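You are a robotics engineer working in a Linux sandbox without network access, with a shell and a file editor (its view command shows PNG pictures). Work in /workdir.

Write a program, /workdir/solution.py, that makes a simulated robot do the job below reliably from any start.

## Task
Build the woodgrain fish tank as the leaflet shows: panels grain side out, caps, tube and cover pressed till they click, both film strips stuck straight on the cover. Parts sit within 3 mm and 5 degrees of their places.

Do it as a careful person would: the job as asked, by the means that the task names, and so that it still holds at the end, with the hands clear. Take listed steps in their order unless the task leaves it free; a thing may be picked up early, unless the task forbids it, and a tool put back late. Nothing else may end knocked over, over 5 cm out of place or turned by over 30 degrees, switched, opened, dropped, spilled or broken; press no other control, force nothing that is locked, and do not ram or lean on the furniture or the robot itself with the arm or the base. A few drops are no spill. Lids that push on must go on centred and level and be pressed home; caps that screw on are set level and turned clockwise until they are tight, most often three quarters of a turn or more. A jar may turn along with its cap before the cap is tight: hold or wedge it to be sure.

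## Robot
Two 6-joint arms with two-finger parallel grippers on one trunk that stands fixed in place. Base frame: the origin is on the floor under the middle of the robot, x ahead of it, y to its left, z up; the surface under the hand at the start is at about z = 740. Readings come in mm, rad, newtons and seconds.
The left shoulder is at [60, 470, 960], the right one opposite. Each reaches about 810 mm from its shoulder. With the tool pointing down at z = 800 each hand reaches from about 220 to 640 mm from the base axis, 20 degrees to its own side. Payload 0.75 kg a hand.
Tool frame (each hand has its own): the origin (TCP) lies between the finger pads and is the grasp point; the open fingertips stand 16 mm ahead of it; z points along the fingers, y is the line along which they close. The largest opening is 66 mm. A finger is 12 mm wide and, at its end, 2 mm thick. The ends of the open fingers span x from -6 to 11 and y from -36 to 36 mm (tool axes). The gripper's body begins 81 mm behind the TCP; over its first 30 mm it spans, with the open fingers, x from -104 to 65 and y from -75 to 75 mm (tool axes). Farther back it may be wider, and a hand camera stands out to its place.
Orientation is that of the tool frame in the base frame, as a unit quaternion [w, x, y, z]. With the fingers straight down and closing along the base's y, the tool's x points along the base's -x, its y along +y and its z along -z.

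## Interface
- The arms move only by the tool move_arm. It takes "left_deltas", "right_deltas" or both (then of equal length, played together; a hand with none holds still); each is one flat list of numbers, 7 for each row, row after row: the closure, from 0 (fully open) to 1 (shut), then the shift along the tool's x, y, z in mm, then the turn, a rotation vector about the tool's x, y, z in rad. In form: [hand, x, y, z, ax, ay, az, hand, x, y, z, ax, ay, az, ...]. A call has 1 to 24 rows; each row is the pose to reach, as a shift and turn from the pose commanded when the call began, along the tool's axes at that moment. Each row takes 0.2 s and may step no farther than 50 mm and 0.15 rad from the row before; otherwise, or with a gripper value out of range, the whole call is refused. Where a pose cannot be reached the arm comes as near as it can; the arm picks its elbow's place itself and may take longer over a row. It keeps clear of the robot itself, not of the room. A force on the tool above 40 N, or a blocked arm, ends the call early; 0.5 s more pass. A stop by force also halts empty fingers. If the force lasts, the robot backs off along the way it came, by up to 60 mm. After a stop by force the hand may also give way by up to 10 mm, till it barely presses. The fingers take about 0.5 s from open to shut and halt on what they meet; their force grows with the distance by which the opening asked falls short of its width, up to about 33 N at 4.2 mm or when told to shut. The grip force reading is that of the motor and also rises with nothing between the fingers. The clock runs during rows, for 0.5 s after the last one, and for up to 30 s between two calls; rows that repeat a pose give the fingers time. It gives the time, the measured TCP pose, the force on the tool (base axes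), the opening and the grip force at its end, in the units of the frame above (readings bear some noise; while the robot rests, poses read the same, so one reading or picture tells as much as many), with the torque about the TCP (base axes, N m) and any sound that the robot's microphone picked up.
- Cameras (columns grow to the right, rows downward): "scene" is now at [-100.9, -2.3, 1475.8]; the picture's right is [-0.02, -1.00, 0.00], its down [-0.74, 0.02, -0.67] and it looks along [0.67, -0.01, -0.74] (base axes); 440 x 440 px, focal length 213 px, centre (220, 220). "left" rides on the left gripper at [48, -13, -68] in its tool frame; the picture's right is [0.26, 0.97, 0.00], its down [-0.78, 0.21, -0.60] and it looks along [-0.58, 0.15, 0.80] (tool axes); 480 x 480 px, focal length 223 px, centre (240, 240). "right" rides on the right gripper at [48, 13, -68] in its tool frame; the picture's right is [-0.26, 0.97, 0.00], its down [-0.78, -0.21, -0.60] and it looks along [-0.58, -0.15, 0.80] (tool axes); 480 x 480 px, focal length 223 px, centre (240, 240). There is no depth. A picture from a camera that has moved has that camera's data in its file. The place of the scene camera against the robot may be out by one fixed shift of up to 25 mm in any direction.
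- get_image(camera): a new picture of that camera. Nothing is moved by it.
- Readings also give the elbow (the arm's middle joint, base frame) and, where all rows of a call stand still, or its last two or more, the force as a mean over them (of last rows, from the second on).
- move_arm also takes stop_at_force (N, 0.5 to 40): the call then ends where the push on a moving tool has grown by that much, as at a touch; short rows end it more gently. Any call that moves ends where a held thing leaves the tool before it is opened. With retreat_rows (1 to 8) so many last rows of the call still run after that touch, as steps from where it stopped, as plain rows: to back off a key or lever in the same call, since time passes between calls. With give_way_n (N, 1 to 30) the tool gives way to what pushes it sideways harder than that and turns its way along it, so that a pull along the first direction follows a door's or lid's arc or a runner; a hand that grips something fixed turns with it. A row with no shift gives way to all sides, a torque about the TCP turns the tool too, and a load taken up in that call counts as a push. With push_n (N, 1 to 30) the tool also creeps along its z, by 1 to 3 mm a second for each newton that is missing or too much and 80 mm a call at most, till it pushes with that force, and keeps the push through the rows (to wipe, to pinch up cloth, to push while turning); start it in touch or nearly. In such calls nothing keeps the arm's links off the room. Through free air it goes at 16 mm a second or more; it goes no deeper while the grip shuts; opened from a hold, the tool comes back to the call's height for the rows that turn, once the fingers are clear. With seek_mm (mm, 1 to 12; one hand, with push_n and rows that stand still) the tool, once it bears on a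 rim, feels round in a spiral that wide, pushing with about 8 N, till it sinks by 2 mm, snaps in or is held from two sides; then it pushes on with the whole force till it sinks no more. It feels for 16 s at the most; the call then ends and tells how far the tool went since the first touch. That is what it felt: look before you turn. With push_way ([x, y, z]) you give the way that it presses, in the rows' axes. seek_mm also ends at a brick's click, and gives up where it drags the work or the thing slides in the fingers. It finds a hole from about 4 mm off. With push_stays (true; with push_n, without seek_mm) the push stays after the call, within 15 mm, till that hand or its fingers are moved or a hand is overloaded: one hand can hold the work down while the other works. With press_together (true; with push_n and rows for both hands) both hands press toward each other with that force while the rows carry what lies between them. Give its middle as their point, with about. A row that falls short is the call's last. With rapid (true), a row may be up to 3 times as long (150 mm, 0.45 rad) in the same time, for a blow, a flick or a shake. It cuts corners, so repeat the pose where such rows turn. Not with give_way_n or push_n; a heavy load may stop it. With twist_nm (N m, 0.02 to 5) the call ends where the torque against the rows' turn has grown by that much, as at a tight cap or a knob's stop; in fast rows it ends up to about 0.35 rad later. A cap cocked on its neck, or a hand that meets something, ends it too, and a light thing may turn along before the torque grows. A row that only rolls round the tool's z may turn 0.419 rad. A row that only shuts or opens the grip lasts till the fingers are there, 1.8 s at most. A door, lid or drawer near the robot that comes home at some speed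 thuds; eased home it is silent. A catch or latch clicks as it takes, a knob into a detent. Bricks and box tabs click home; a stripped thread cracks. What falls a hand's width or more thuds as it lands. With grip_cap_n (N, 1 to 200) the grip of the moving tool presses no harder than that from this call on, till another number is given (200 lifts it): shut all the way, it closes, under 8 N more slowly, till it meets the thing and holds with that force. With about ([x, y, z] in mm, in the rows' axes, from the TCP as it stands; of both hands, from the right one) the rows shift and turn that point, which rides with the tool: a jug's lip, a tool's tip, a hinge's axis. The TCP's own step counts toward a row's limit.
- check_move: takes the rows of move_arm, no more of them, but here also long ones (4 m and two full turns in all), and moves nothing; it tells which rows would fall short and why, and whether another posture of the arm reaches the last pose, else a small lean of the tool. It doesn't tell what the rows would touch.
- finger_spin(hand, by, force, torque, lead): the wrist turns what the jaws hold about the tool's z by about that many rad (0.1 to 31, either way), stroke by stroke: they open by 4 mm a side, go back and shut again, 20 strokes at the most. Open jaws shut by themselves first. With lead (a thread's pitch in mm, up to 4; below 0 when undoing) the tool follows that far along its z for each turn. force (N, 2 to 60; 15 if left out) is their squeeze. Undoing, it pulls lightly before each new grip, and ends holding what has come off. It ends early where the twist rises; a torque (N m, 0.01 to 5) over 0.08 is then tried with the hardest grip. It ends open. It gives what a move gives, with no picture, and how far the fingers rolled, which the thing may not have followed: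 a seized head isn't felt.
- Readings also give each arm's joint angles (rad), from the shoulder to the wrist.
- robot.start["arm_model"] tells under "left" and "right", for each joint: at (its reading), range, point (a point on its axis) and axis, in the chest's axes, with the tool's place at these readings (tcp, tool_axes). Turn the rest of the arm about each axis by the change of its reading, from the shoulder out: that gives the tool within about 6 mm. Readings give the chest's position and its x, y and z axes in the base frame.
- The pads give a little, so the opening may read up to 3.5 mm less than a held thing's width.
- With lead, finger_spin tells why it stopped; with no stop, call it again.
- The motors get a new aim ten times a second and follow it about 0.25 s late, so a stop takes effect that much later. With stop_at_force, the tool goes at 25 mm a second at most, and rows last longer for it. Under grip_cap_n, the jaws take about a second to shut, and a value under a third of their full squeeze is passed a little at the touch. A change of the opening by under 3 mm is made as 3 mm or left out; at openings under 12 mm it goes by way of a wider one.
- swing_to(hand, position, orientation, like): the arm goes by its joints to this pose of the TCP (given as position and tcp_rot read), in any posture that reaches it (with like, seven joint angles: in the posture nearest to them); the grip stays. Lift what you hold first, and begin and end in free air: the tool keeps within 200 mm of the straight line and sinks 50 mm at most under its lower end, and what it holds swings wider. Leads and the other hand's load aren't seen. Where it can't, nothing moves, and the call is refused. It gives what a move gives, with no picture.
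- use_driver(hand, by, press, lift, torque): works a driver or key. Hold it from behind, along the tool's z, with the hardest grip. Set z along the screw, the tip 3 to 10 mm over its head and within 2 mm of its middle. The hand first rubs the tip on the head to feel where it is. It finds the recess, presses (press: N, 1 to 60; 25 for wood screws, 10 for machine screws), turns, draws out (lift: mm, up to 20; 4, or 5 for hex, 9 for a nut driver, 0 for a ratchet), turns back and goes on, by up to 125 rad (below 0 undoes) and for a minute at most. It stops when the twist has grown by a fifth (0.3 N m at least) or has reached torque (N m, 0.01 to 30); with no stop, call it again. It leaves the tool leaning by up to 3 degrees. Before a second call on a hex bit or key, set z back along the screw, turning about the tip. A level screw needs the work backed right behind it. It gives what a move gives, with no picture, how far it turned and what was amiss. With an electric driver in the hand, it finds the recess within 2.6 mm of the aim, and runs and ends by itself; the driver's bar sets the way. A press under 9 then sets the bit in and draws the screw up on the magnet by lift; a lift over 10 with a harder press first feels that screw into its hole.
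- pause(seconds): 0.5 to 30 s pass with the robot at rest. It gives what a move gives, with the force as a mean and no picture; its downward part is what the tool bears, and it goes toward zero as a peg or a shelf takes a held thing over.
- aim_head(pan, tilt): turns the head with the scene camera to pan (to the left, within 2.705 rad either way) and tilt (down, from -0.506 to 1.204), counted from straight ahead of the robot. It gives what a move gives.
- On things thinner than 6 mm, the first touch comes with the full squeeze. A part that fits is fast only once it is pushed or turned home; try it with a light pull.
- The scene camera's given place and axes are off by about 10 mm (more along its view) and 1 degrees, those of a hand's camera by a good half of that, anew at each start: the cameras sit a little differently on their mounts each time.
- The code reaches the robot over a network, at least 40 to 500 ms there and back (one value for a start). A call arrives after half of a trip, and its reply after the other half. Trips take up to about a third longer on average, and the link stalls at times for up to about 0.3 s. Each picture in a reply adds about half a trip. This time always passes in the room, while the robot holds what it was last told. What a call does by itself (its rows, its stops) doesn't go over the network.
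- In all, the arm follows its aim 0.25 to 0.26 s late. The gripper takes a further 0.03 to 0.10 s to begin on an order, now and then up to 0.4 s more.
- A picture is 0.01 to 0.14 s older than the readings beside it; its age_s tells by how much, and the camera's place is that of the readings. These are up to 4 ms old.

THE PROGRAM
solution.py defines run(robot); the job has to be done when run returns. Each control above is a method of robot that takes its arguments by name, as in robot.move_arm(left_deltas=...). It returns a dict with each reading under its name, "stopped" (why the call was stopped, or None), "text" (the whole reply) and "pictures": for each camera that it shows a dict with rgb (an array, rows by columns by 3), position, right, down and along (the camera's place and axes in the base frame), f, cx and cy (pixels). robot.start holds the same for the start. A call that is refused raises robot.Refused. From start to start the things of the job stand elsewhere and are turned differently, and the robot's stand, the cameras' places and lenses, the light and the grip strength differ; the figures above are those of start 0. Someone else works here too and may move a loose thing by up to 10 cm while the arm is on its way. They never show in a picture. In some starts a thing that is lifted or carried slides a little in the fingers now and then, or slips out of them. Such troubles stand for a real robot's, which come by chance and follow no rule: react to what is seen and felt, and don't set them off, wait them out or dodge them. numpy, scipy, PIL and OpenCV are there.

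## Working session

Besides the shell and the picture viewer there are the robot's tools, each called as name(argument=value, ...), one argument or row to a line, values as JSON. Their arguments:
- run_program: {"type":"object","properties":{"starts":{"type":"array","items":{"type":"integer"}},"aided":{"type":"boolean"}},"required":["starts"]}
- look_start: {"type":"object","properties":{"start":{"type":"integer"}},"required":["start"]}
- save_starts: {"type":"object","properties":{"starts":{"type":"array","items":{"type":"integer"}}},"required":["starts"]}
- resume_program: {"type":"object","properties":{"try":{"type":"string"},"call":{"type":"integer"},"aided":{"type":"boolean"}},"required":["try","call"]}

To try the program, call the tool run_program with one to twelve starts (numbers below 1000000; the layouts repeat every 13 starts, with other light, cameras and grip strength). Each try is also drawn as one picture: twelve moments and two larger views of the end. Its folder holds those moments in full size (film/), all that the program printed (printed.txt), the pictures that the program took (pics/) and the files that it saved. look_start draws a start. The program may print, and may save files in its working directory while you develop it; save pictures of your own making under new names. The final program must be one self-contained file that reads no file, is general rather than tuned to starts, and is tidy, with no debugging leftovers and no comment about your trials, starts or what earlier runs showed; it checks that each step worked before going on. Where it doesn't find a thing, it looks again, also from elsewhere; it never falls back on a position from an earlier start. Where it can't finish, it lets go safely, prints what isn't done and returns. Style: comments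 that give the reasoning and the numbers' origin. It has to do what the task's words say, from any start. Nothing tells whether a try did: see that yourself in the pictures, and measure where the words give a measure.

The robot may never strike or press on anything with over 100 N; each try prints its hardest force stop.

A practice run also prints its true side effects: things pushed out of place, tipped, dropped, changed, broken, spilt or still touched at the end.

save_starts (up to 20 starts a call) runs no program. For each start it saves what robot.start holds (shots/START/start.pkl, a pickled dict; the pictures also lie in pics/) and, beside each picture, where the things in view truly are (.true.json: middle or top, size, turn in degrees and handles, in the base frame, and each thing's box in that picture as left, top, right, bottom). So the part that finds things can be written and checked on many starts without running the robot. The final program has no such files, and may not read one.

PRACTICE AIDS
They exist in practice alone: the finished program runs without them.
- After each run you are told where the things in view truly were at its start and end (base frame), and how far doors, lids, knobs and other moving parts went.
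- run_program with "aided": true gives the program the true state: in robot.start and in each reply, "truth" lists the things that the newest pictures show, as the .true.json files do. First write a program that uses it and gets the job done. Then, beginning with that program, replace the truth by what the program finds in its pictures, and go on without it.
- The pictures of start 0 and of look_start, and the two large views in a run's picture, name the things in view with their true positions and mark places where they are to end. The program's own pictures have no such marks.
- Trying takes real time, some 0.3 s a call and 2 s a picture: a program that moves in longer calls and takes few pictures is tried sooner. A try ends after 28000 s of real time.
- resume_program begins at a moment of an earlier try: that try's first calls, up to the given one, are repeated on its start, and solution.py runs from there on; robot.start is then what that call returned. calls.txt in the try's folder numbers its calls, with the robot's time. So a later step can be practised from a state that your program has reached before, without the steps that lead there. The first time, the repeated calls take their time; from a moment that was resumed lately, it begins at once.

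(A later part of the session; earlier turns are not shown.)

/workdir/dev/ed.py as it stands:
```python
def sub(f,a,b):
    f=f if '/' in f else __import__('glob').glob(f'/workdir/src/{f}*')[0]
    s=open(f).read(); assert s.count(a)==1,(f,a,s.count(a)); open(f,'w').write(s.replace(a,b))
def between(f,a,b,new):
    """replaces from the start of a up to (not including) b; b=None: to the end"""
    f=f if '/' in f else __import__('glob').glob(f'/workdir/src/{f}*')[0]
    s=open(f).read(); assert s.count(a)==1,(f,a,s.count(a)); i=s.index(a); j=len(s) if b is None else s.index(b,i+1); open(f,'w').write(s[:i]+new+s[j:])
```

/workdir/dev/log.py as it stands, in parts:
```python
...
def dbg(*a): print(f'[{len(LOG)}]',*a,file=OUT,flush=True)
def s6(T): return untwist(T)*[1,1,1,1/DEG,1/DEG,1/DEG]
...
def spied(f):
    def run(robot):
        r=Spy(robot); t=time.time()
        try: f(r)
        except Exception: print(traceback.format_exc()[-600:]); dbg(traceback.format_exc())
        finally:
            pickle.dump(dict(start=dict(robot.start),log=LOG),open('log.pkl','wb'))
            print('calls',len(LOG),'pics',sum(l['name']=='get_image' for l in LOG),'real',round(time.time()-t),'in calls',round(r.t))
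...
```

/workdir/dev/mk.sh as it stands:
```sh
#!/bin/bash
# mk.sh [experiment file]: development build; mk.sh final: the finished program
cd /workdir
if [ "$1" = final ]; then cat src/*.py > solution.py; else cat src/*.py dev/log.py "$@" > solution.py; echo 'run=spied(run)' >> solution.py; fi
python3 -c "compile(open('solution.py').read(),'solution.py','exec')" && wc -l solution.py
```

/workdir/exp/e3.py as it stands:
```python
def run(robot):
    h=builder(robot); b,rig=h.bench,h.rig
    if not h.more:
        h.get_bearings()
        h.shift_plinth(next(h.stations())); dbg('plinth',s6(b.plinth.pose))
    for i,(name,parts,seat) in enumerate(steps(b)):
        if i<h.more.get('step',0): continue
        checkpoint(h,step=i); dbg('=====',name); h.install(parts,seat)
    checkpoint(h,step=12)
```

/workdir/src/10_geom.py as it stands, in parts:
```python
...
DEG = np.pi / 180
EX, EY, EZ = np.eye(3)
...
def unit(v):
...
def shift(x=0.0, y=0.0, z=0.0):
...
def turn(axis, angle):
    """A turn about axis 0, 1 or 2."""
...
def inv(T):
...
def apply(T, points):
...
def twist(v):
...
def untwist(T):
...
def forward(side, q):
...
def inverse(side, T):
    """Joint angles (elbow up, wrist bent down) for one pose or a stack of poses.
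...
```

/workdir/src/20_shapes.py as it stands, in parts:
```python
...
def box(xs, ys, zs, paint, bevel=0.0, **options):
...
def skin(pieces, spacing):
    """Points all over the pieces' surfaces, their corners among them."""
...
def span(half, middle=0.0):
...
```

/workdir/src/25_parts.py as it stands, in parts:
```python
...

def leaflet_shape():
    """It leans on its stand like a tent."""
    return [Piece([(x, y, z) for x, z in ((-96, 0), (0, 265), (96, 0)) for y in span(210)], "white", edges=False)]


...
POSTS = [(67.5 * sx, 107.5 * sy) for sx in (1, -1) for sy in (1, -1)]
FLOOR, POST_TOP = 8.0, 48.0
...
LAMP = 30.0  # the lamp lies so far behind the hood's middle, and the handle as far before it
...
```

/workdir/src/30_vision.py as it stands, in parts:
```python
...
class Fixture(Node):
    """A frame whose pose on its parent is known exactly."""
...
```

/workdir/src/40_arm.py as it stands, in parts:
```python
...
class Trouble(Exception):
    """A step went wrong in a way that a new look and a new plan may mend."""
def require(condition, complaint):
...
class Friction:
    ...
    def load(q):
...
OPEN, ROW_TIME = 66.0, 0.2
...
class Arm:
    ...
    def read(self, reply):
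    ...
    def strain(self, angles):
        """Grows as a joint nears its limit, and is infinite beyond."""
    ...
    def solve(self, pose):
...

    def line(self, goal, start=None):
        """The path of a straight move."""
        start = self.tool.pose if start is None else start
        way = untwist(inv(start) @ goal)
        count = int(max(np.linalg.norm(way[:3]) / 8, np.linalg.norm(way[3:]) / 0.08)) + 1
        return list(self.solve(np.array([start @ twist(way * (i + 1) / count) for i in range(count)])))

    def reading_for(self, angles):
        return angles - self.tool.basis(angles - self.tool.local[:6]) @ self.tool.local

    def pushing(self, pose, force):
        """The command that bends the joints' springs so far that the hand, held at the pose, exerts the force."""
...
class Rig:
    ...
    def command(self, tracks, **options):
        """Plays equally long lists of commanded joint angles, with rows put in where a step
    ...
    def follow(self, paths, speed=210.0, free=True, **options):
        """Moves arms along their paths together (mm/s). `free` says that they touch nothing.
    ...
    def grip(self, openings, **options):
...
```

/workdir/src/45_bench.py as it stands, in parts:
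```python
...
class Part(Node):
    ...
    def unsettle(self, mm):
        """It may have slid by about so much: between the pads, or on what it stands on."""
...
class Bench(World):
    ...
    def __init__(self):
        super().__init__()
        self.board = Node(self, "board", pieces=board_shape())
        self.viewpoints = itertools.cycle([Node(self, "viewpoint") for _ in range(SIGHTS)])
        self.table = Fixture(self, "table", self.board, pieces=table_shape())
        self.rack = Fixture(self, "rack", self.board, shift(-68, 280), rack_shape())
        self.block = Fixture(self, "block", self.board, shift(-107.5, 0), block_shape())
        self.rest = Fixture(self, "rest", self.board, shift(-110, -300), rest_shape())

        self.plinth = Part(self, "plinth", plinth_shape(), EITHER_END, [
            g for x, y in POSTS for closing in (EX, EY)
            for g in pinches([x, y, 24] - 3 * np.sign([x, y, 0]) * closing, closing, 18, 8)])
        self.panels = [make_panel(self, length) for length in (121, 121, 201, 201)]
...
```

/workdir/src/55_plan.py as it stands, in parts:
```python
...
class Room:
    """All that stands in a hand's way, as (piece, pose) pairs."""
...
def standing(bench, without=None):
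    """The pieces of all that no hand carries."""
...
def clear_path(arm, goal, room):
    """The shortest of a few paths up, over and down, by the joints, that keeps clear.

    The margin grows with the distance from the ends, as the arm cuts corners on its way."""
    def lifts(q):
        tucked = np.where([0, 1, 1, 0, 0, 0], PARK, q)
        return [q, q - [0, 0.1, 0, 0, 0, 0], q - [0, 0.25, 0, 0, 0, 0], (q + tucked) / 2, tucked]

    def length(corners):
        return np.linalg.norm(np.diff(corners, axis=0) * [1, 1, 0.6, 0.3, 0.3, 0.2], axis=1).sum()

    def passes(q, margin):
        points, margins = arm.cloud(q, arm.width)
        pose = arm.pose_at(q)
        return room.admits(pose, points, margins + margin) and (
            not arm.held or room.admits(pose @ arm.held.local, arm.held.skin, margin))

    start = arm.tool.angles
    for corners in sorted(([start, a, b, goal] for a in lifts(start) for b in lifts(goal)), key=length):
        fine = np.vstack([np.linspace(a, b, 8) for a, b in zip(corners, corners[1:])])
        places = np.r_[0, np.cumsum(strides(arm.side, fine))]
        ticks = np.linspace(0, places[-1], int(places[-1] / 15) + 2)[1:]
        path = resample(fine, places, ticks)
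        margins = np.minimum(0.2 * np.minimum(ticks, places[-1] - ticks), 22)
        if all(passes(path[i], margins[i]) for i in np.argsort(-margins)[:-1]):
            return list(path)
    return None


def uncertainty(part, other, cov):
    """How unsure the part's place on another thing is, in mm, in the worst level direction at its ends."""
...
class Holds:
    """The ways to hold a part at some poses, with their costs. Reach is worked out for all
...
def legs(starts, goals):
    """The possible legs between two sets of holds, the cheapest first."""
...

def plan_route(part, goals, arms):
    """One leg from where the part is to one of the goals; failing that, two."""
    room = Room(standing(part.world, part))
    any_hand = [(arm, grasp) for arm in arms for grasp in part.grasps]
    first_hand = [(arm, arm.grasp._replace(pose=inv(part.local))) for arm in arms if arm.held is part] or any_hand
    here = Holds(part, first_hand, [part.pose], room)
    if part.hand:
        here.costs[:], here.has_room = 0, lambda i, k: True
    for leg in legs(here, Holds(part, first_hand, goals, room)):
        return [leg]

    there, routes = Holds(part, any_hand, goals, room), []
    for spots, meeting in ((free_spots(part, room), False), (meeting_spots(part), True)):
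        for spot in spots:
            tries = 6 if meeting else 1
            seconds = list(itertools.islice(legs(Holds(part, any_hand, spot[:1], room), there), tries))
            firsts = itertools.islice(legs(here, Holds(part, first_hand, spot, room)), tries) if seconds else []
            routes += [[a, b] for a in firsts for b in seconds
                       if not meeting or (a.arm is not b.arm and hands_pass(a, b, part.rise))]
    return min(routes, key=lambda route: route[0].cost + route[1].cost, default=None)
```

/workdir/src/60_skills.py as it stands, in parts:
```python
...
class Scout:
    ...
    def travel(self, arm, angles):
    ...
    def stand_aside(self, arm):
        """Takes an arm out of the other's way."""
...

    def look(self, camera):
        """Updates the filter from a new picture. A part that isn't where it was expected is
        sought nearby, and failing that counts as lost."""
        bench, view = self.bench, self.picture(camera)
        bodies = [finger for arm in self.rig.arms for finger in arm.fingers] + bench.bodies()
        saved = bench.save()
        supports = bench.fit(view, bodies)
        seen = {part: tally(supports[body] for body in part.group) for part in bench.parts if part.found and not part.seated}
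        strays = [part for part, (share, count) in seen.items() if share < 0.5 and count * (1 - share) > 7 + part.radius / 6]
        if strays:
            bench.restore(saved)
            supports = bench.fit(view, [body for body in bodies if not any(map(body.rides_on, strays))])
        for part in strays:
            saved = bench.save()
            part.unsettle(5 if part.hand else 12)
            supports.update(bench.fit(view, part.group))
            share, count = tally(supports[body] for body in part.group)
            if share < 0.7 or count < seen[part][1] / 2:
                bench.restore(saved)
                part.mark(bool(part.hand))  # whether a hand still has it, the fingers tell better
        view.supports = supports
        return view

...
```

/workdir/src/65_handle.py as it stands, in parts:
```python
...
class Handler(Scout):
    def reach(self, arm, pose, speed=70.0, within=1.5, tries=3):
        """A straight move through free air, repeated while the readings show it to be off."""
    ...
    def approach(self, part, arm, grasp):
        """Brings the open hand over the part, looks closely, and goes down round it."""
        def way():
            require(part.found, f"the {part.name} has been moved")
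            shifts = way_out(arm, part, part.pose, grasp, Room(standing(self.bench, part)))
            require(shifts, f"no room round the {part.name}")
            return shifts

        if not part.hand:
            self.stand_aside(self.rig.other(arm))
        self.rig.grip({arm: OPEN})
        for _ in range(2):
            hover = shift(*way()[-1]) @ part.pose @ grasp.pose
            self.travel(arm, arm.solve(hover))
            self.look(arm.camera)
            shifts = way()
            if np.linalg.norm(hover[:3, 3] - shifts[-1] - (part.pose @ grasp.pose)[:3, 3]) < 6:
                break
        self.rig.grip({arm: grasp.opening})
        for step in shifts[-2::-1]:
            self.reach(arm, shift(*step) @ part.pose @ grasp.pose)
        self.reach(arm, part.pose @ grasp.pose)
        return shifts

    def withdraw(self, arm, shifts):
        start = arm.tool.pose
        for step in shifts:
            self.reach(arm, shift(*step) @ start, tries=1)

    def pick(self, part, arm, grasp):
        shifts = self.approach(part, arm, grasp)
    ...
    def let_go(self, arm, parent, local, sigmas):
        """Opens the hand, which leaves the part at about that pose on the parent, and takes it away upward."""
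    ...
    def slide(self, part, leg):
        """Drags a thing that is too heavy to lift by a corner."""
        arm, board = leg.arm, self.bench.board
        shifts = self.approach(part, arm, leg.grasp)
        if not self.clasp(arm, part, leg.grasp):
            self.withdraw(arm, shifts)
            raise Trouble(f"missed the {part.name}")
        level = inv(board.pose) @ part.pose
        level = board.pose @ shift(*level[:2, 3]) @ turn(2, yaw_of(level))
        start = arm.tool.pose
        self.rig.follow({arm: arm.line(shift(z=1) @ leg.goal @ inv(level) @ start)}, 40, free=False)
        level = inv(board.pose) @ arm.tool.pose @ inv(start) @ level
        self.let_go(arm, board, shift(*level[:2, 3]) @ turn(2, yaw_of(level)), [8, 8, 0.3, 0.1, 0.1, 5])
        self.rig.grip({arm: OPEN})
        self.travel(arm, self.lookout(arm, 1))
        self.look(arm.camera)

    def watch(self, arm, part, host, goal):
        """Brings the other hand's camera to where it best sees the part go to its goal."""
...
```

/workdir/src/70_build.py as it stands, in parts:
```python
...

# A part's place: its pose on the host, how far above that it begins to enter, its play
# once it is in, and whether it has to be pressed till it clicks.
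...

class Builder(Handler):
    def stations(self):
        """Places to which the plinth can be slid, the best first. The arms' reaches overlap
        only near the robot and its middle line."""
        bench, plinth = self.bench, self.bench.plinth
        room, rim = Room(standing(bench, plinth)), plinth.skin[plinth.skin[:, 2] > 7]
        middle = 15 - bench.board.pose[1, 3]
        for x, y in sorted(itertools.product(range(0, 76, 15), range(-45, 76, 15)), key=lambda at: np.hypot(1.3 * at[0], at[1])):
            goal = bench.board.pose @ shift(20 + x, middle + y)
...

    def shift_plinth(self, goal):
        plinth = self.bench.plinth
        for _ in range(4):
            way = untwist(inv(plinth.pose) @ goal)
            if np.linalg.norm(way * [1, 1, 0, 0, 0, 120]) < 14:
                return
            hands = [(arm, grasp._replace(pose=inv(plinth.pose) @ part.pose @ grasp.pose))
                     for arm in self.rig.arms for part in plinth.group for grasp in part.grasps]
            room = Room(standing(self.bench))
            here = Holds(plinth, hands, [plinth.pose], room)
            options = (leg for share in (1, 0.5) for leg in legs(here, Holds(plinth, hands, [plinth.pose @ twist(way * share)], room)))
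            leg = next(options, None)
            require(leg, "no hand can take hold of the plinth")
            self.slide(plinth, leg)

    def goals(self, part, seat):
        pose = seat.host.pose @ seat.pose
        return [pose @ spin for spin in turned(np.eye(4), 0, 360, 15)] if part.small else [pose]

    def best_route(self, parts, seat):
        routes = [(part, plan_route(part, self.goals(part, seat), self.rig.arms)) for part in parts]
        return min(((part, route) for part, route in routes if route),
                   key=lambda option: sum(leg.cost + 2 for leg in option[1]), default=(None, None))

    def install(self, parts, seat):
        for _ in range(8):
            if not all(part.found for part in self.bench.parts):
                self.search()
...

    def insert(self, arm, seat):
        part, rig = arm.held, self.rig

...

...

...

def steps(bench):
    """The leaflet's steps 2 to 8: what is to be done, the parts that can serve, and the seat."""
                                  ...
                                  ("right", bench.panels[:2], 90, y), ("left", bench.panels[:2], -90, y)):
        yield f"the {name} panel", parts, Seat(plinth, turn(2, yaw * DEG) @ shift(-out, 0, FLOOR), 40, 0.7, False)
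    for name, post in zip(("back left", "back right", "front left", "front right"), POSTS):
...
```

```bash
cd /workdir && cat runs/015_start2/dbg.txt
```

```text
[2] 100 0 left hand would fall short: row 3 (row 3: the arm would meet the robot's body; short by 87.0 mm and 0.0 rad; no clear posture reaches the last pose from here)
[2] 150 0 left hand would fall short: row 3 (row 3: the arm would meet the robot's body; short by 87.0 mm and 0.0 rad; no clear posture reaches the last pose from here)
[2] 170 0 left hand would fall short: row 3 (row 3: the arm would meet the robot's body; short by 87.0 mm and 0.0 rad; no clear posture reaches the last pose from here)
[2] 180 0 left hand would fall short: row 3 (row 3: the arm would meet the robot's body; short by 87.0 mm and 0.0 rad; no clear posture reaches the last pose from here)
[2] 190 0 left hand would fall short: row 3 (row 3: the arm would meet the robot's body; short by 67.0 mm and 0.0 rad; no clear posture reaches the last pose from here; it does wit
[2] 200 0 left hand would fall short: row 3 (row 3: the arm would meet the robot's body; short by 30.0 mm and 0.0 rad; no clear posture reaches the last pose from here; it does wit
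[2] 210 0 every row is in reach
[2] 220 0 every row is in reach
[2] 230 0 every row is in reach
[2] 240 0 every row is in reach
[2] 100 200 left hand would fall short: row 3 (row 3: the arm would meet the robot's body; short by 88.0 mm and 0.0 rad; no clear posture reaches the last pose from here)
[2] 150 200 left hand would fall short: row 3 (row 3: the arm would meet the robot's body; short by 88.0 mm and 0.0 rad; no clear posture reaches the last pose from here)
[2] 170 200 left hand would fall short: row 3 (row 3: the arm would meet the robot's body; short by 88.0 mm and 0.0 rad; no clear posture reaches the last pose from here)
[2] 180 200 left hand would fall short: row 3 (row 3: the arm would meet the robot's body; short by 88.0 mm and 0.0 rad; no clear posture reaches the last pose from here)
[2] 190 200 left hand would fall short: row 3 (row 3: the arm would meet the robot's body; short by 67.0 mm and 0.0 rad; no clear posture reaches the last pose from here; it does wit
[2] 200 200 left hand would fall short: row 3 (row 3: the arm would meet the robot's body; short by 31.0 mm and 0.0 rad; no clear posture reaches the last pose from here; it does wit
[2] 210 200 every row is in reach
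[2] 220 200 every row is in reach
[2] 230 200 every row is in reach
[2] 240 200 every row is in reach
```

```bash
cd /workdir; cat > dev/lag.py <<'E'
import sys; A=sys.argv; sys.argv=['x']
exec(open('/workdir/dev/ov.py').read().split("if __name__")[0])
D=load(A[1]); side=A[2]; prev=None
np.set_printoptions(formatter={'float':lambda v:f'{v:5.1f}'})
for i,e in enumerate(D['log'],1):
    if 'aims' in e and side in e['aims']:
        aim,q=e['aims'][side]
        if prev is not None and int(A[3])<=i<=int(A[4]):
            rows=np.array(e['kw'][side+'_deltas']).reshape(-1,7)
            c=inverse(side,forward(side,prev[0])@twist(rows[-2,1:]))
            print(i,len(rows),'moved',(q-prev[1])*1e3,'cmd-q',(c-q)*1e3,'mid-q',(aim-q)*1e3,e['rep'][side+'_force'])
        prev=aim,q
E
python3 dev/lag.py 014_start7 left 84 135
```

```text
86 5 moved [-98.0 500.7 -927.5 927.0 -178.1 -3588.3] cmd-q [ 82.1 -407.7 948.6 -994.1 -28.8 3701.9] mid-q [  0.2 -32.5   1.2   0.6  -2.9  -0.2] [3.5, -3.0, -0.2]
91 6 moved [ -4.6  17.6  28.5  15.3 -38.8 -34.2] cmd-q [ -3.2 -13.6   8.9   7.7 -11.6  -4.4] mid-q [ -1.2 -33.3   0.6   5.6  -8.1  -2.0] [3.2, -2.4, -0.4]
92 4 moved [ -1.7  -0.5  14.2   9.2 -14.0  -7.0] cmd-q [ -2.0 -52.7  -2.8   2.0  -0.1   1.8] mid-q [  0.0 -33.8 -11.2  -0.2   3.4   4.2] [-2.5, 1.5, -1.8]
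93 4 moved [  0.3  -0.6 -18.1  -9.4  15.8   8.0] cmd-q [  1.1 -54.6  -4.3   6.1  -7.1  -1.5] mid-q [ -0.3 -34.5   3.9   8.3 -10.6  -3.9] [-5.3, 3.5, -1.7]
96 4 moved [ -0.3  -0.7  18.1  13.3 -18.9 -13.2] cmd-q [ -1.6 -53.5   2.2   3.2  -5.1   0.3] mid-q [ -0.7 -32.9  -5.2   1.0  -2.1   2.5] [2.1, -2.0, -0.5]
97 4 moved [ -0.1  -0.7   0.1  -0.0  -0.1   2.4] cmd-q [ -0.7 -48.7 -13.3   0.0   1.3   3.4] mid-q [ -0.6 -32.1  -6.0   0.9  -1.7   1.3] [1.9, -1.3, -0.6]
98 4 moved [  0.2  -0.3 -11.3  -2.2   4.0   4.2] cmd-q [ -0.8 -33.5  -2.8   2.3  -2.7  -0.1] mid-q [ -0.8 -31.8   4.7   3.2  -5.6  -2.3] [4.7, -2.5, -0.2]
99 6 moved [  0.3   7.5  19.4   4.3 -22.9  -9.0] cmd-q [ -1.5  -2.9   1.3   8.3  -6.2  -8.7] mid-q [ -1.1 -23.6  -5.7   6.1  -3.2  -6.5] [-6.4, 3.3, -0.2]
101 9 moved [  1.9  42.5 -15.0   8.8 -32.3 -15.9] cmd-q [  2.9   9.3  -0.2  -2.6 -18.1  -6.8] mid-q [  0.9 -11.4   6.9  -4.8 -15.1  -4.6] [-3.0, 3.1, 10.3]
103 4 moved [ 50.0  97.9 -254.1 -235.2 244.2 215.1] cmd-q [ -0.2  -5.6  -0.0  -3.2   4.6   2.8] mid-q [ -0.2  -5.6  -0.0  -3.2   4.6   2.8] [-5.8, 3.8, 3.1]
104 2 moved [  0.7   0.9  -3.4  -1.1  -1.1   1.7] cmd-q [ -1.3 -34.0   1.2   2.4  -2.3  -2.1] mid-q [ -1.3 -34.0   1.2   2.4  -2.3  -2.1] [3.2, -3.2, -1.1]
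106 4 moved [  0.1  -0.9   3.7   0.0  -2.1  -0.3] cmd-q [ -1.4 -33.1  -2.4   2.4  -0.1  -1.8] mid-q [ -1.4 -33.1  -2.4   2.4  -0.1  -1.8] [4.2, -4.0, 0.2]
107 7 moved [ -0.3 -43.1 -61.6 -12.1 103.8  29.6] cmd-q [  0.2 -52.7 -17.2   1.5   3.0   2.4] mid-q [ -0.2 -31.3 -10.2   3.7   0.0   0.3] [-5.0, 3.5, -1.5]
111 4 moved [ -0.5  -2.3   9.5   1.2 -10.5  -1.8] cmd-q [  0.4 -29.0 -19.6   2.4  10.5   2.1] mid-q [  0.4 -29.0 -19.6   2.4  10.5   2.1] [6.7, -6.1, -0.1]
112 22 moved [-316.7 -777.1 1349.9 -125.8 -488.5 -437.8] cmd-q [ -5.2  -6.8   5.9   3.6  -4.5  -6.0] mid-q [ -3.2 -21.9  -1.5   5.7  -1.4  -3.8] [1.5, 0.1, -0.2]
114 4 moved [ -0.0  -0.8   1.4   1.7  -1.9  -1.6] cmd-q [ -3.2 -21.0  -2.9   4.1   0.5  -2.2] mid-q [ -3.2 -21.0  -2.9   4.1   0.5  -2.2] [1.2, -0.1, 0.0]
115 8 moved [ -4.5 138.1  46.3  35.8 -186.6 -45.7] cmd-q [ -2.0  -2.3   1.9   1.9  -1.6   0.2] mid-q [  0.1 -17.7  -5.6  -0.1   1.5   2.5] [-1.3, -0.1, 0.1]
116 4 moved [  0.3   3.6  -2.7  -5.0   4.6   5.2] cmd-q [  1.9  -3.7 -11.5   1.8   1.1   0.6] mid-q [ -0.2 -20.0  -4.1   3.6  -1.9  -1.7] [1.0, -0.3, -0.1]
117 4 moved [  0.1  -0.1  -0.3   0.2   0.1  -1.7] cmd-q [ -0.3 -19.9  -3.8   3.4  -2.1   0.1] mid-q [ -0.3 -19.9  -3.8   3.4  -2.1   0.1] [0.1, 0.7, 0.2]
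118 8 moved [  0.1 -139.3 -42.7 -30.6 181.3  39.8] cmd-q [  0.2 -40.3 -10.9  -0.0   3.3   3.7] mid-q [ -1.4 -23.7  -3.5   1.7   0.3   1.5] [1.7, -0.4, -1.3]
120 19 moved [564.3 503.5 -879.8 -61.5 398.1 715.1] cmd-q [  1.5  -9.9  -7.7   1.1  -2.9   2.6] mid-q [  1.5 -32.2  -0.3   1.1   0.1   2.6] [3.2, -3.0, 0.5]
124 7 moved [ -3.4  -2.3  53.8  18.8 -73.3 -11.8] cmd-q [ -2.7 -52.2   8.9   5.0  -8.1  -8.1] mid-q [ -0.7 -30.9   1.6   3.2  -5.1  -5.8] [0.2, -0.5, -0.8]
125 4 moved [ -0.5  -0.5   7.3   3.0  -7.0  -8.5] cmd-q [  2.8 -51.7   3.1   2.6  -2.9  -2.7] mid-q [  0.8 -30.5  -4.4   0.8   0.2  -0.3] [2.6, -2.3, 0.1]
126 4 moved [  2.0  -0.4  -7.1  -4.1   3.3   4.1] cmd-q [  0.8 -42.6  -5.6   3.2   0.5  -1.2] mid-q [ -1.3 -30.1   1.7   5.0  -2.5  -3.6] [1.7, -2.0, -0.6]
129 4 moved [ -0.2   2.3   7.2   1.1  -3.4  -1.2] cmd-q [ -2.4  -7.8   3.8   0.3  -6.4  -4.8] mid-q [ -1.5 -29.1  -3.4   1.2  -3.3  -2.6] [-2.0, 2.4, -0.3]
130 4 moved [ -0.7   0.0  -3.7   2.5   1.9  -2.3] cmd-q [ -1.2 -12.4  -7.1  -3.0  -8.8  -0.7] mid-q [ -0.7 -28.9  -0.1  -1.2  -5.7  -0.3] [2.3, -3.4, -0.2]
131 4 moved [ -0.6   0.1   4.4  -2.1  -0.4   0.5] cmd-q [  1.0 -13.1   2.5  -1.0  -8.4   1.4] mid-q [ -0.1 -29.0  -4.5   0.9  -5.3  -0.8] [0.1, 2.7, -0.3]
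132 5 moved [  0.8  17.5   4.1  -0.0 -25.7  -4.7] cmd-q [  1.1 -10.0   8.9  -0.1  -9.0  -0.9] mid-q [ -0.9 -31.5   1.9   1.3  -5.9   1.3] [2.7, -2.7, 0.1]
134 9 moved [  0.4  48.0  15.0  -0.3 -59.8  -3.9] cmd-q [  2.1  -6.1   8.4  -1.2 -11.2  -1.0] mid-q [  0.0 -27.5   1.3   0.6  -8.1   0.5] [-1.0, 0.2, -0.5]
```

```bash
cd /workdir && cat > t2.py <<'E'
exec(open('dev/ed.py').read())
sub('20','''def leaflet_shape():''','''def platform_shape():
    """What the arms stand on, in the base frame; check_move refuses poses up to x = 182 and z = 836."""
    return [box((-300, 195), span(700), (600, 850), "unknown", glass=True)]


def leaflet_shape():''')
sub('45','''        self.table = Fixture(''','''        self.platform = Fixture(self, "platform", pieces=platform_shape())
        self.table = Fixture(''')
between('40','    def line(self, goal, start=None):','    def reading_for','''    def line(self, *goals):
        """The path of straight moves through these poses."""
        poses = []
        for start, goal in zip((self.tool.pose, *goals), goals):
            way = untwist(inv(start) @ goal)
            count = int(max(np.linalg.norm(way[:3]) / 8, np.linalg.norm(way[3:]) / 0.08)) + 1
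            poses += [start @ twist(way * (i + 1) / count) for i in range(count)]
        return list(self.solve(np.array(poses)))

''')
sub('55','''    start = arm.tool.angles
    for corners in sorted(([start, a, b, goal] for a in lifts(start) for b in lifts(goal)), key=length):
''','''    def detours(q):
        options = q + arm.tool.world.random.normal(size=(40, 6)) * 0.25 - [0.1, 0.1, 0, 0, 0, 0]
        return itertools.islice((q for q in options if np.isfinite(arm.strain(q)) and passes(q, 22)), 12)

    def candidates():
        yield from sorted(([start, a, b, goal] for a in lifts(start) for b in lifts(goal)), key=length)
        yield from ([start, a, lifts(a)[-1], lifts(goal)[-1], goal] for a in detours(start))
        yield from ([start, lifts(start)[-1], lifts(b)[-1], b, goal] for b in detours(goal))

    start = arm.tool.angles
    for corners in candidates():
''')
sub('55','"""The shortest of a few paths up, over and down, by the joints, that keeps clear.','"""The shortest of a few paths up, over and down, by the joints, that keeps clear; else a detour.')
sub('60','''    def look(self, camera):''','''    def make_way_for(self, arm):
        other = self.rig.other(arm)
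        try:
            self.stand_aside(other)
        except Trouble:
            self.stand_aside(arm)
            self.stand_aside(other)

    def look(self, camera):''')
sub('65','''            self.stand_aside(self.rig.other(arm))
        self.rig.grip({arm: OPEN})''','''            self.make_way_for(arm)
        self.rig.grip({arm: OPEN})''')
between('65','''        start = arm.tool.pose
        self.rig.follow({arm: arm.line(shift(z=1) @ leg.goal''','''        level = inv(board.pose) @ arm.tool.pose''','''        start = arm.tool.pose
        goal = shift(z=1) @ leg.goal @ inv(level) @ start
        # The drag bends the soft arm by about 4 mm.
        self.rig.follow({arm: arm.line(shift(*4 * unit((goal - start)[:2, 3])) @ goal)}, 40, free=False)
''')
between('70','# A part\'s place:','class Builder','''# A part's place: its pose on the host, the way in (poses against that one), the height
# at which it begins to enter, and whether it has to be pressed till it clicks.
Seat = collections.namedtuple("Seat", "host pose way entry clicks")

# Where a part catches, it is tried again this far off the aim.
ASIDES = [shift(x, y) for x, y in ((0, 0), (0, 0), (1, 0), (-1, 0), (0, 1), (0, -1), (1.5, 1.5), (-1.5, -1.5))]


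def straight_way(entry):
    return [shift(z=entry + 6), shift(z=max(entry - 12, 0))]


def tilted_way(length):
    """A panel has 1 mm of play lengthwise, too little to hit. So one end goes in 12 mm ahead and
    short of its groove's bottom, is pushed up to that, and leaves all the play to the other end."""
    tilt = turn(0, -12 / length)
    return [shift(0, -2.5, 53) @ tilt, shift(0, -2.5, 43) @ tilt, shift(0, 2, 38) @ tilt, shift(0, 2, 29)]


''')
between('70','    def shift_plinth','    def goals','''    def shift_plinth(self, goal):
        """It trails behind the corner by which it is dragged, so each pull takes the one that is farthest out."""
        plinth = self.bench.plinth
        for _ in range(4):
            way = untwist(inv(plinth.pose) @ goal)
            if np.linalg.norm(way * [1, 1, 0, 0, 0, 120]) < 12:
                return
            hands = [(arm, grasp._replace(pose=pose, penalty=grasp.penalty - np.linalg.norm((goal - plinth.pose) @ pose[:, 3]) / 8))
                     for arm in self.rig.arms for part in plinth.group for grasp in part.grasps
                     for pose in [inv(plinth.pose) @ part.pose @ grasp.pose]]
            room = Room(standing(self.bench))
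            here = Holds(plinth, hands, [plinth.pose], room)
            options = (leg for share in (1, 0.5) for leg in legs(here, Holds(plinth, hands, [plinth.pose @ twist(way * share)], room)))
            leg = next(options, None)
            require(leg, "no hand can take hold of the plinth")
            self.slide(plinth, leg)

''')
between('70','    def best_route','    def install','''    def best_route(self, parts, seat):
        for regrip in (False, True):
            routes = {part: plan_route(part, self.goals(part, seat), self.rig.arms, regrip) for part in parts}
            if any(routes.values()):
                return min((option for option in routes.items() if option[1]), key=lambda option: sum(leg.cost for leg in option[1]))
        return None, None

''')
between('70','    def insert(','def steps','''    def press(self, arm, forces):
        """Pushes down ever harder till something clicks, and eases off again."""
        rig, clicks, start = self.rig, self.rig.clicks, arm.tool.pose
        for force in forces:
            pose = shift(z=arm.tool.pose[2, 3] - start[2, 3]) @ start
            rig.command({arm: [arm.pushing(pose, -force * EZ)] * 3})
            dbg('press', force, arm.tool.pose[:3, 3] - start[:3, 3], s6(inv(start) @ arm.tool.pose)[3:], arm.force)
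            if rig.clicks > clicks:
                break
        rig.command({arm: [arm.pushing(arm.tool.pose, 0 * EZ)] * 2})
        return rig.clicks > clicks

    def insert(self, arm, seat):
        part, rig = arm.held, self.rig

        def tool(offset):
            return seat.host.pose @ seat.pose @ offset @ inv(part.local)

        def look_again():
            part.unsettle(1)
            self.bench.plinth.unsettle(0.5)
            self.look(camera)
            dbg('at', s6(inv(seat.host.pose @ seat.pose) @ part.pose), 'height', round(height(part, seat), 1), arm.force)

        self.travel(arm, arm.solve(tool(shift(z=part.rise))))
        self.look(arm.camera)
        camera = self.watch(arm, part, seat.host, seat.host.pose @ seat.pose)
        self.look(camera)
        for aside in ASIDES:
            self.reach(arm, tool(seat.way[0]), 40, tries=1)
            self.look(arm.camera)
            self.look(camera)
            dbg('above', s6(inv(seat.host.pose @ seat.pose @ seat.way[0]) @ part.pose), round(uncertainty(part, seat.host, self.bench.cov), 2))
            rig.follow({arm: arm.line(*(tool(aside @ pose) for pose in seat.way[1:]))}, 15, free=False)
            look_again()
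            if height(part, seat) < seat.entry - 2:
                break
        else:
            raise Trouble(f"the {part.name} won't go in")
        if seat.way[-1][2, 3]:
            rig.follow({arm: arm.line(tool(np.eye(4)))}, 30, free=False)
        self.press(arm, (5, 10, 15, 20, 25, 30) if seat.clicks else (2,))
        look_again()
        part.seated = True
        self.let_go(arm, seat.host, seat.pose, [0.7, 0.7, 2, 1, 1, 0.5])
        self.bench.plinth.unsettle(0.5)
        self.look(camera)
        dbg('seated', s6(inv(seat.host.pose @ seat.pose) @ part.pose))


def height(part, seat):
    """How far the part's highest end is above its place."""
    return (apply(part.pose, part.skin) - apply(seat.host.pose @ seat.pose, part.skin))[:, 2].max()


''')
between('70','''        yield f"the {name} panel"''',None,'''        way = tilted_way(np.ptp(parts[0].skin[:, 1]))
        yield f"the {name} panel", parts, Seat(plinth, turn(2, yaw * DEG) @ shift(-out, 0, FLOOR), way, 40, False)
    for name, post in zip(("back left", "back right", "front left", "front right"), POSTS):
        yield f"the {name} cap", bench.caps, Seat(plinth, shift(*post, POST_TOP), straight_way(8), 8, True)
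    yield "the tank", [bench.tank], Seat(plinth, shift(z=FLOOR), straight_way(42), 40, False)
    yield "the hood", [bench.hood], Seat(bench.tank, shift(z=116), straight_way(4), 14, False)
    yield "the tube", [bench.tube], Seat(bench.hood, shift(LAMP, 0, 20), straight_way(19), 19, True)
    yield "the cover", [bench.cover], Seat(bench.hood, shift(LAMP, 0, 9), straight_way(23), 23, True)


''')
sub('55','''def plan_route(part, goals, arms):
    """One leg from where the part is to one of the goals; failing that, two."""''','''def plan_route(part, goals, arms, regrip):
    """The best single leg from where the part is to one of the goals; with `regrip`, the best two."""''')
sub('55','''    for leg in legs(here, Holds(part, first_hand, goals, room)):
        return [leg]
''','''    if not regrip:
        return list(itertools.islice(legs(here, Holds(part, first_hand, goals, room)), 1))
''')
sub('/workdir/dev/log.py',"print(traceback.format_exc()[-600:])","print(traceback.format_exc()[-120:])")
E
python3 t2.py; dev/mk.sh exp/e3.py
```

```text
1912 solution.pyTraceback (most recent call last):
  File "/workdir/t2.py", line 2, in <module>
    sub('20','''def leaflet_shape():''','''def platform_shape():
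    ~~~^^^^^^^^^^^^^^^^^^^^^^^^^^^^^^^^^^^^^^^^^^^^^^^^^^^^^^^^^
        """What the arms stand on, in the base frame; check_move refuses poses up to x = 182 and z = 836."""
        ^^^^^^^^^^^^^^^^^^^^^^^^^^^^^^^^^^^^^^^^^^^^^^^^^^^^^^^^^^^^^^^^^^^^^^^^^^^^^^^^^^^^^^^^^^^^^^^^^^^^
    ...<2 lines>...
    
    
    def leaflet_shape():''')
    ^^^^^^^^^^^^^^^^^^^^^^^^
  File "<string>", line 3, in sub
AssertionError: ('/workdir/src/20_shapes.py', 'def leaflet_shape():', 0)
```

run_program(
  starts=[2,7],
  aided=true,
)

```text
start 2: the program ran to its end; ended at 700 s after 294 calls; force stops 0; side effects: none; picture: runs/016_start2/film.png
truly, at the start (base frame, mm): fish tank plinth middle [500.0, 50.0, 777.0], turned -90.0 degrees; long woodgrain panel middle [394.0, 330.0, 777.0], turned -90.0 degrees; long woodgrain panel middle [432.0, 330.0, 777.0], turned -90.0 degrees; short woodgrain panel middle [318.0, 330.0, 777.0], turned -90.0 degrees; short woodgrain panel middle [356.0, 330.0, 777.0], turned -90.0 degrees; small clear tank middle [537.0, 320.0, 809.0], turned -90.0 degrees; small tank hood middle [540.0, -250.0, 764.0], turned -90.0 degrees; small woodgrain film strip middle [310.0, 50.0, 772.0], turned -90.0 degrees; small woodgrain film strip middle [365.0, 50.0, 772.0], turned -90.0 degrees; corner cap middle [366.0, 191.0, 758.0], turned 52.0 degrees; corner cap middle [359.0, -83.0, 758.0], turned 98.0 degrees; corner cap middle [415.0, -102.0, 758.0], turned -90.0 degrees; corner cap middle [364.0, -127.0, 758.0], turned 159.0 degrees; lamp tube middle [335.0, -250.0, 768.0], turned -90.0 degrees; light cover middle [417.0, -250.0, 764.0], turned -90.0 degrees; waxed film block middle [338.0, 50.0, 761.0], turned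 -90.0 degrees
truly, at the end (base frame, mm): fish tank plinth middle [473.0, 40.0, 777.0], turned -86.0 degrees; long woodgrain panel middle [540.0, 43.0, 797.0], turned 94.0 degrees; long woodgrain panel middle [406.0, 34.0, 797.0], turned -86.0 degrees; short woodgrain panel middle [457.0, 181.0, 751.0], turned -171.0 degrees; short woodgrain panel middle [478.0, -32.0, 759.0], turned 6.0 degrees; small clear tank middle [537.0, 322.0, 809.0], turned -90.0 degrees; small tank hood middle [540.0, -250.0, 764.0], turned -90.0 degrees; small woodgrain film strip middle [310.0, 50.0, 772.0], turned -90.0 degrees; small woodgrain film strip middle [365.0, 50.0, 772.0], turned -90.0 degrees; corner cap middle [523.0, 179.0, 761.0], turned -168.0 degrees; lamp tube middle [335.0, -250.0, 768.0], turned -90.0 degrees; light cover middle [417.0, -250.0, 764.0], turned -90.0 degrees; green project board middle [445.0, 50.0, 744.0], turned -90.0 degrees; waxed film block middle [338.0, 50.0, 761.0], turned -90.0 degrees; wooden panel stand middle [377.0, 330.0, 758.0], turned -90.0 degrees; woodgrain fish tank leaflet middle [771.0, 65.0, 873.0], turned -85.0 degrees
                                                 ~^^^^^^^^
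  File "solution.py", line 1574, in search
    self.stand_aside(arm)
    ~~~~~~~~~~~~~~~~^^^^^
  File "solution.py", line 1514, in stand_aside
    self.travel(arm, np.r_[0.1, PARK[1:3], arm.tool.angles[3:] if arm.held else PARK[3:]])
    ~~~~~~~~~~~^^^^^^^^^^^^^^^^^^^^^^^^^^^^^^^^^^^^^^^^^^^^^^^^^^^^^^^^^^^^^^^^^^^^^^^^^^^
  File "solution.py", line 1507, in travel
    require(path, "no clear way")
    ~~~~~~~^^^^^^^^^^^^^^^^^^^^^^
  File "solution.py", line 736, in require
    raise Trouble(complaint)
<run_path>.Trouble: no clear way

calls 294 pics 97 real 777 in calls 678

start 7: the program ran to its end; ended at 877 s after 477 calls; force stops 0; side effects: none; picture: runs/016_start7/film.png
truly, at the start (base frame, mm): fish tank plinth middle [531.0, 50.0, 777.0], turned -94.0 degrees; long woodgrain panel middle [394.0, 330.0, 777.0], turned -90.0 degrees; long woodgrain panel middle [432.0, 330.0, 777.0], turned -90.0 degrees; short woodgrain panel middle [318.0, 330.0, 777.0], turned -90.0 degrees; short woodgrain panel middle [356.0, 330.0, 777.0], turned -90.0 degrees; small clear tank middle [537.0, 320.0, 809.0], turned -90.0 degrees; small tank hood middle [572.0, -307.0, 764.0], turned -83.0 degrees; small woodgrain film strip middle [310.0, 50.0, 772.0], turned -90.0 degrees; small woodgrain film strip middle [365.0, 50.0, 772.0], turned -90.0 degrees; corner cap middle [276.0, -162.0, 758.0], turned -51.0 degrees; corner cap middle [478.0, -156.0, 758.0], turned 42.0 degrees; corner cap middle [544.0, -163.0, 758.0], turned 115.0 degrees; corner cap middle [501.0, -98.0, 758.0], turned -176.0 degrees; lamp tube middle [335.0, -250.0, 768.0], turned -90.0 degrees; light cover middle [417.0, -250.0, 764.0], turned -90.0 degrees; waxed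 film block middle [338.0, 50.0, 761.0], turned -90.0 degrees
truly, at the end (base frame, mm): fish tank plinth middle [469.0, 48.0, 777.0], turned -86.0 degrees; long woodgrain panel middle [536.0, 53.0, 777.0], turned 94.0 degrees; long woodgrain panel middle [402.0, 43.0, 797.0], turned -87.0 degrees; short woodgrain panel middle [463.0, 154.0, 777.0], turned -176.0 degrees; short woodgrain panel middle [476.0, -58.0, 777.0], turned 4.0 degrees; small clear tank middle [469.0, 48.0, 817.0], turned -87.0 degrees; small tank hood middle [468.0, 47.0, 887.0], turned -87.0 degrees; small woodgrain film strip middle [310.0, 50.0, 772.0], turned -90.0 degrees; small woodgrain film strip middle [365.0, 50.0, 772.0], turned -90.0 degrees; corner cap middle [530.0, 160.0, 807.0], turned 22.0 degrees; corner cap middle [543.0, -55.0, 807.0], turned -9.0 degrees; corner cap middle [413.0, -82.0, 757.0], turned -57.0 degrees; lamp tube middle [503.0, 49.0, 892.0], turned -87.0 degrees; light cover middle [436.0, -251.0, 764.0], turned -96.0 degrees; wooden tube rest middle [337.0, -250.0, 761.0], turned -90.0 degrees; wooden panel stand middle [375.0, 330.0, 758.0], turned -90.0 degrees
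solution.py:611: RuntimeWarning: divide by zero encountered in divide
  quality = np.clip((rise - 0.1) / (0.35 * size), 0, 1) * np.clip((likeness - 0.3) / 0.4, 0, 1)
,**k)
                                                                                                             ~^^^^^^^^
  File "solution.py", line 1780, in insert
    self.travel(arm, arm.solve(tool(part.rise)))
    ~~~~~~~~~~~^^^^^^^^^^^^^^^^^^^^^^^^^^^^^^^^^
  File "solution.py", line 1508, in travel
    require(self.rig.follow({arm: path}, 150 if arm.held else 210), "stopped on the way")
    ~~~~~~~^^^^^^^^^^^^^^^^^^^^^^^^^^^^^^^^^^^^^^^^^^^^^^^^^^^^^^^^^^^^^^^^^^^^^^^^^^^^^^
  File "solution.py", line 736, in require
    raise Trouble(complaint)
<run_path>.Trouble: stopped on the way

calls 477 pics 137 real 996 in calls 909
```

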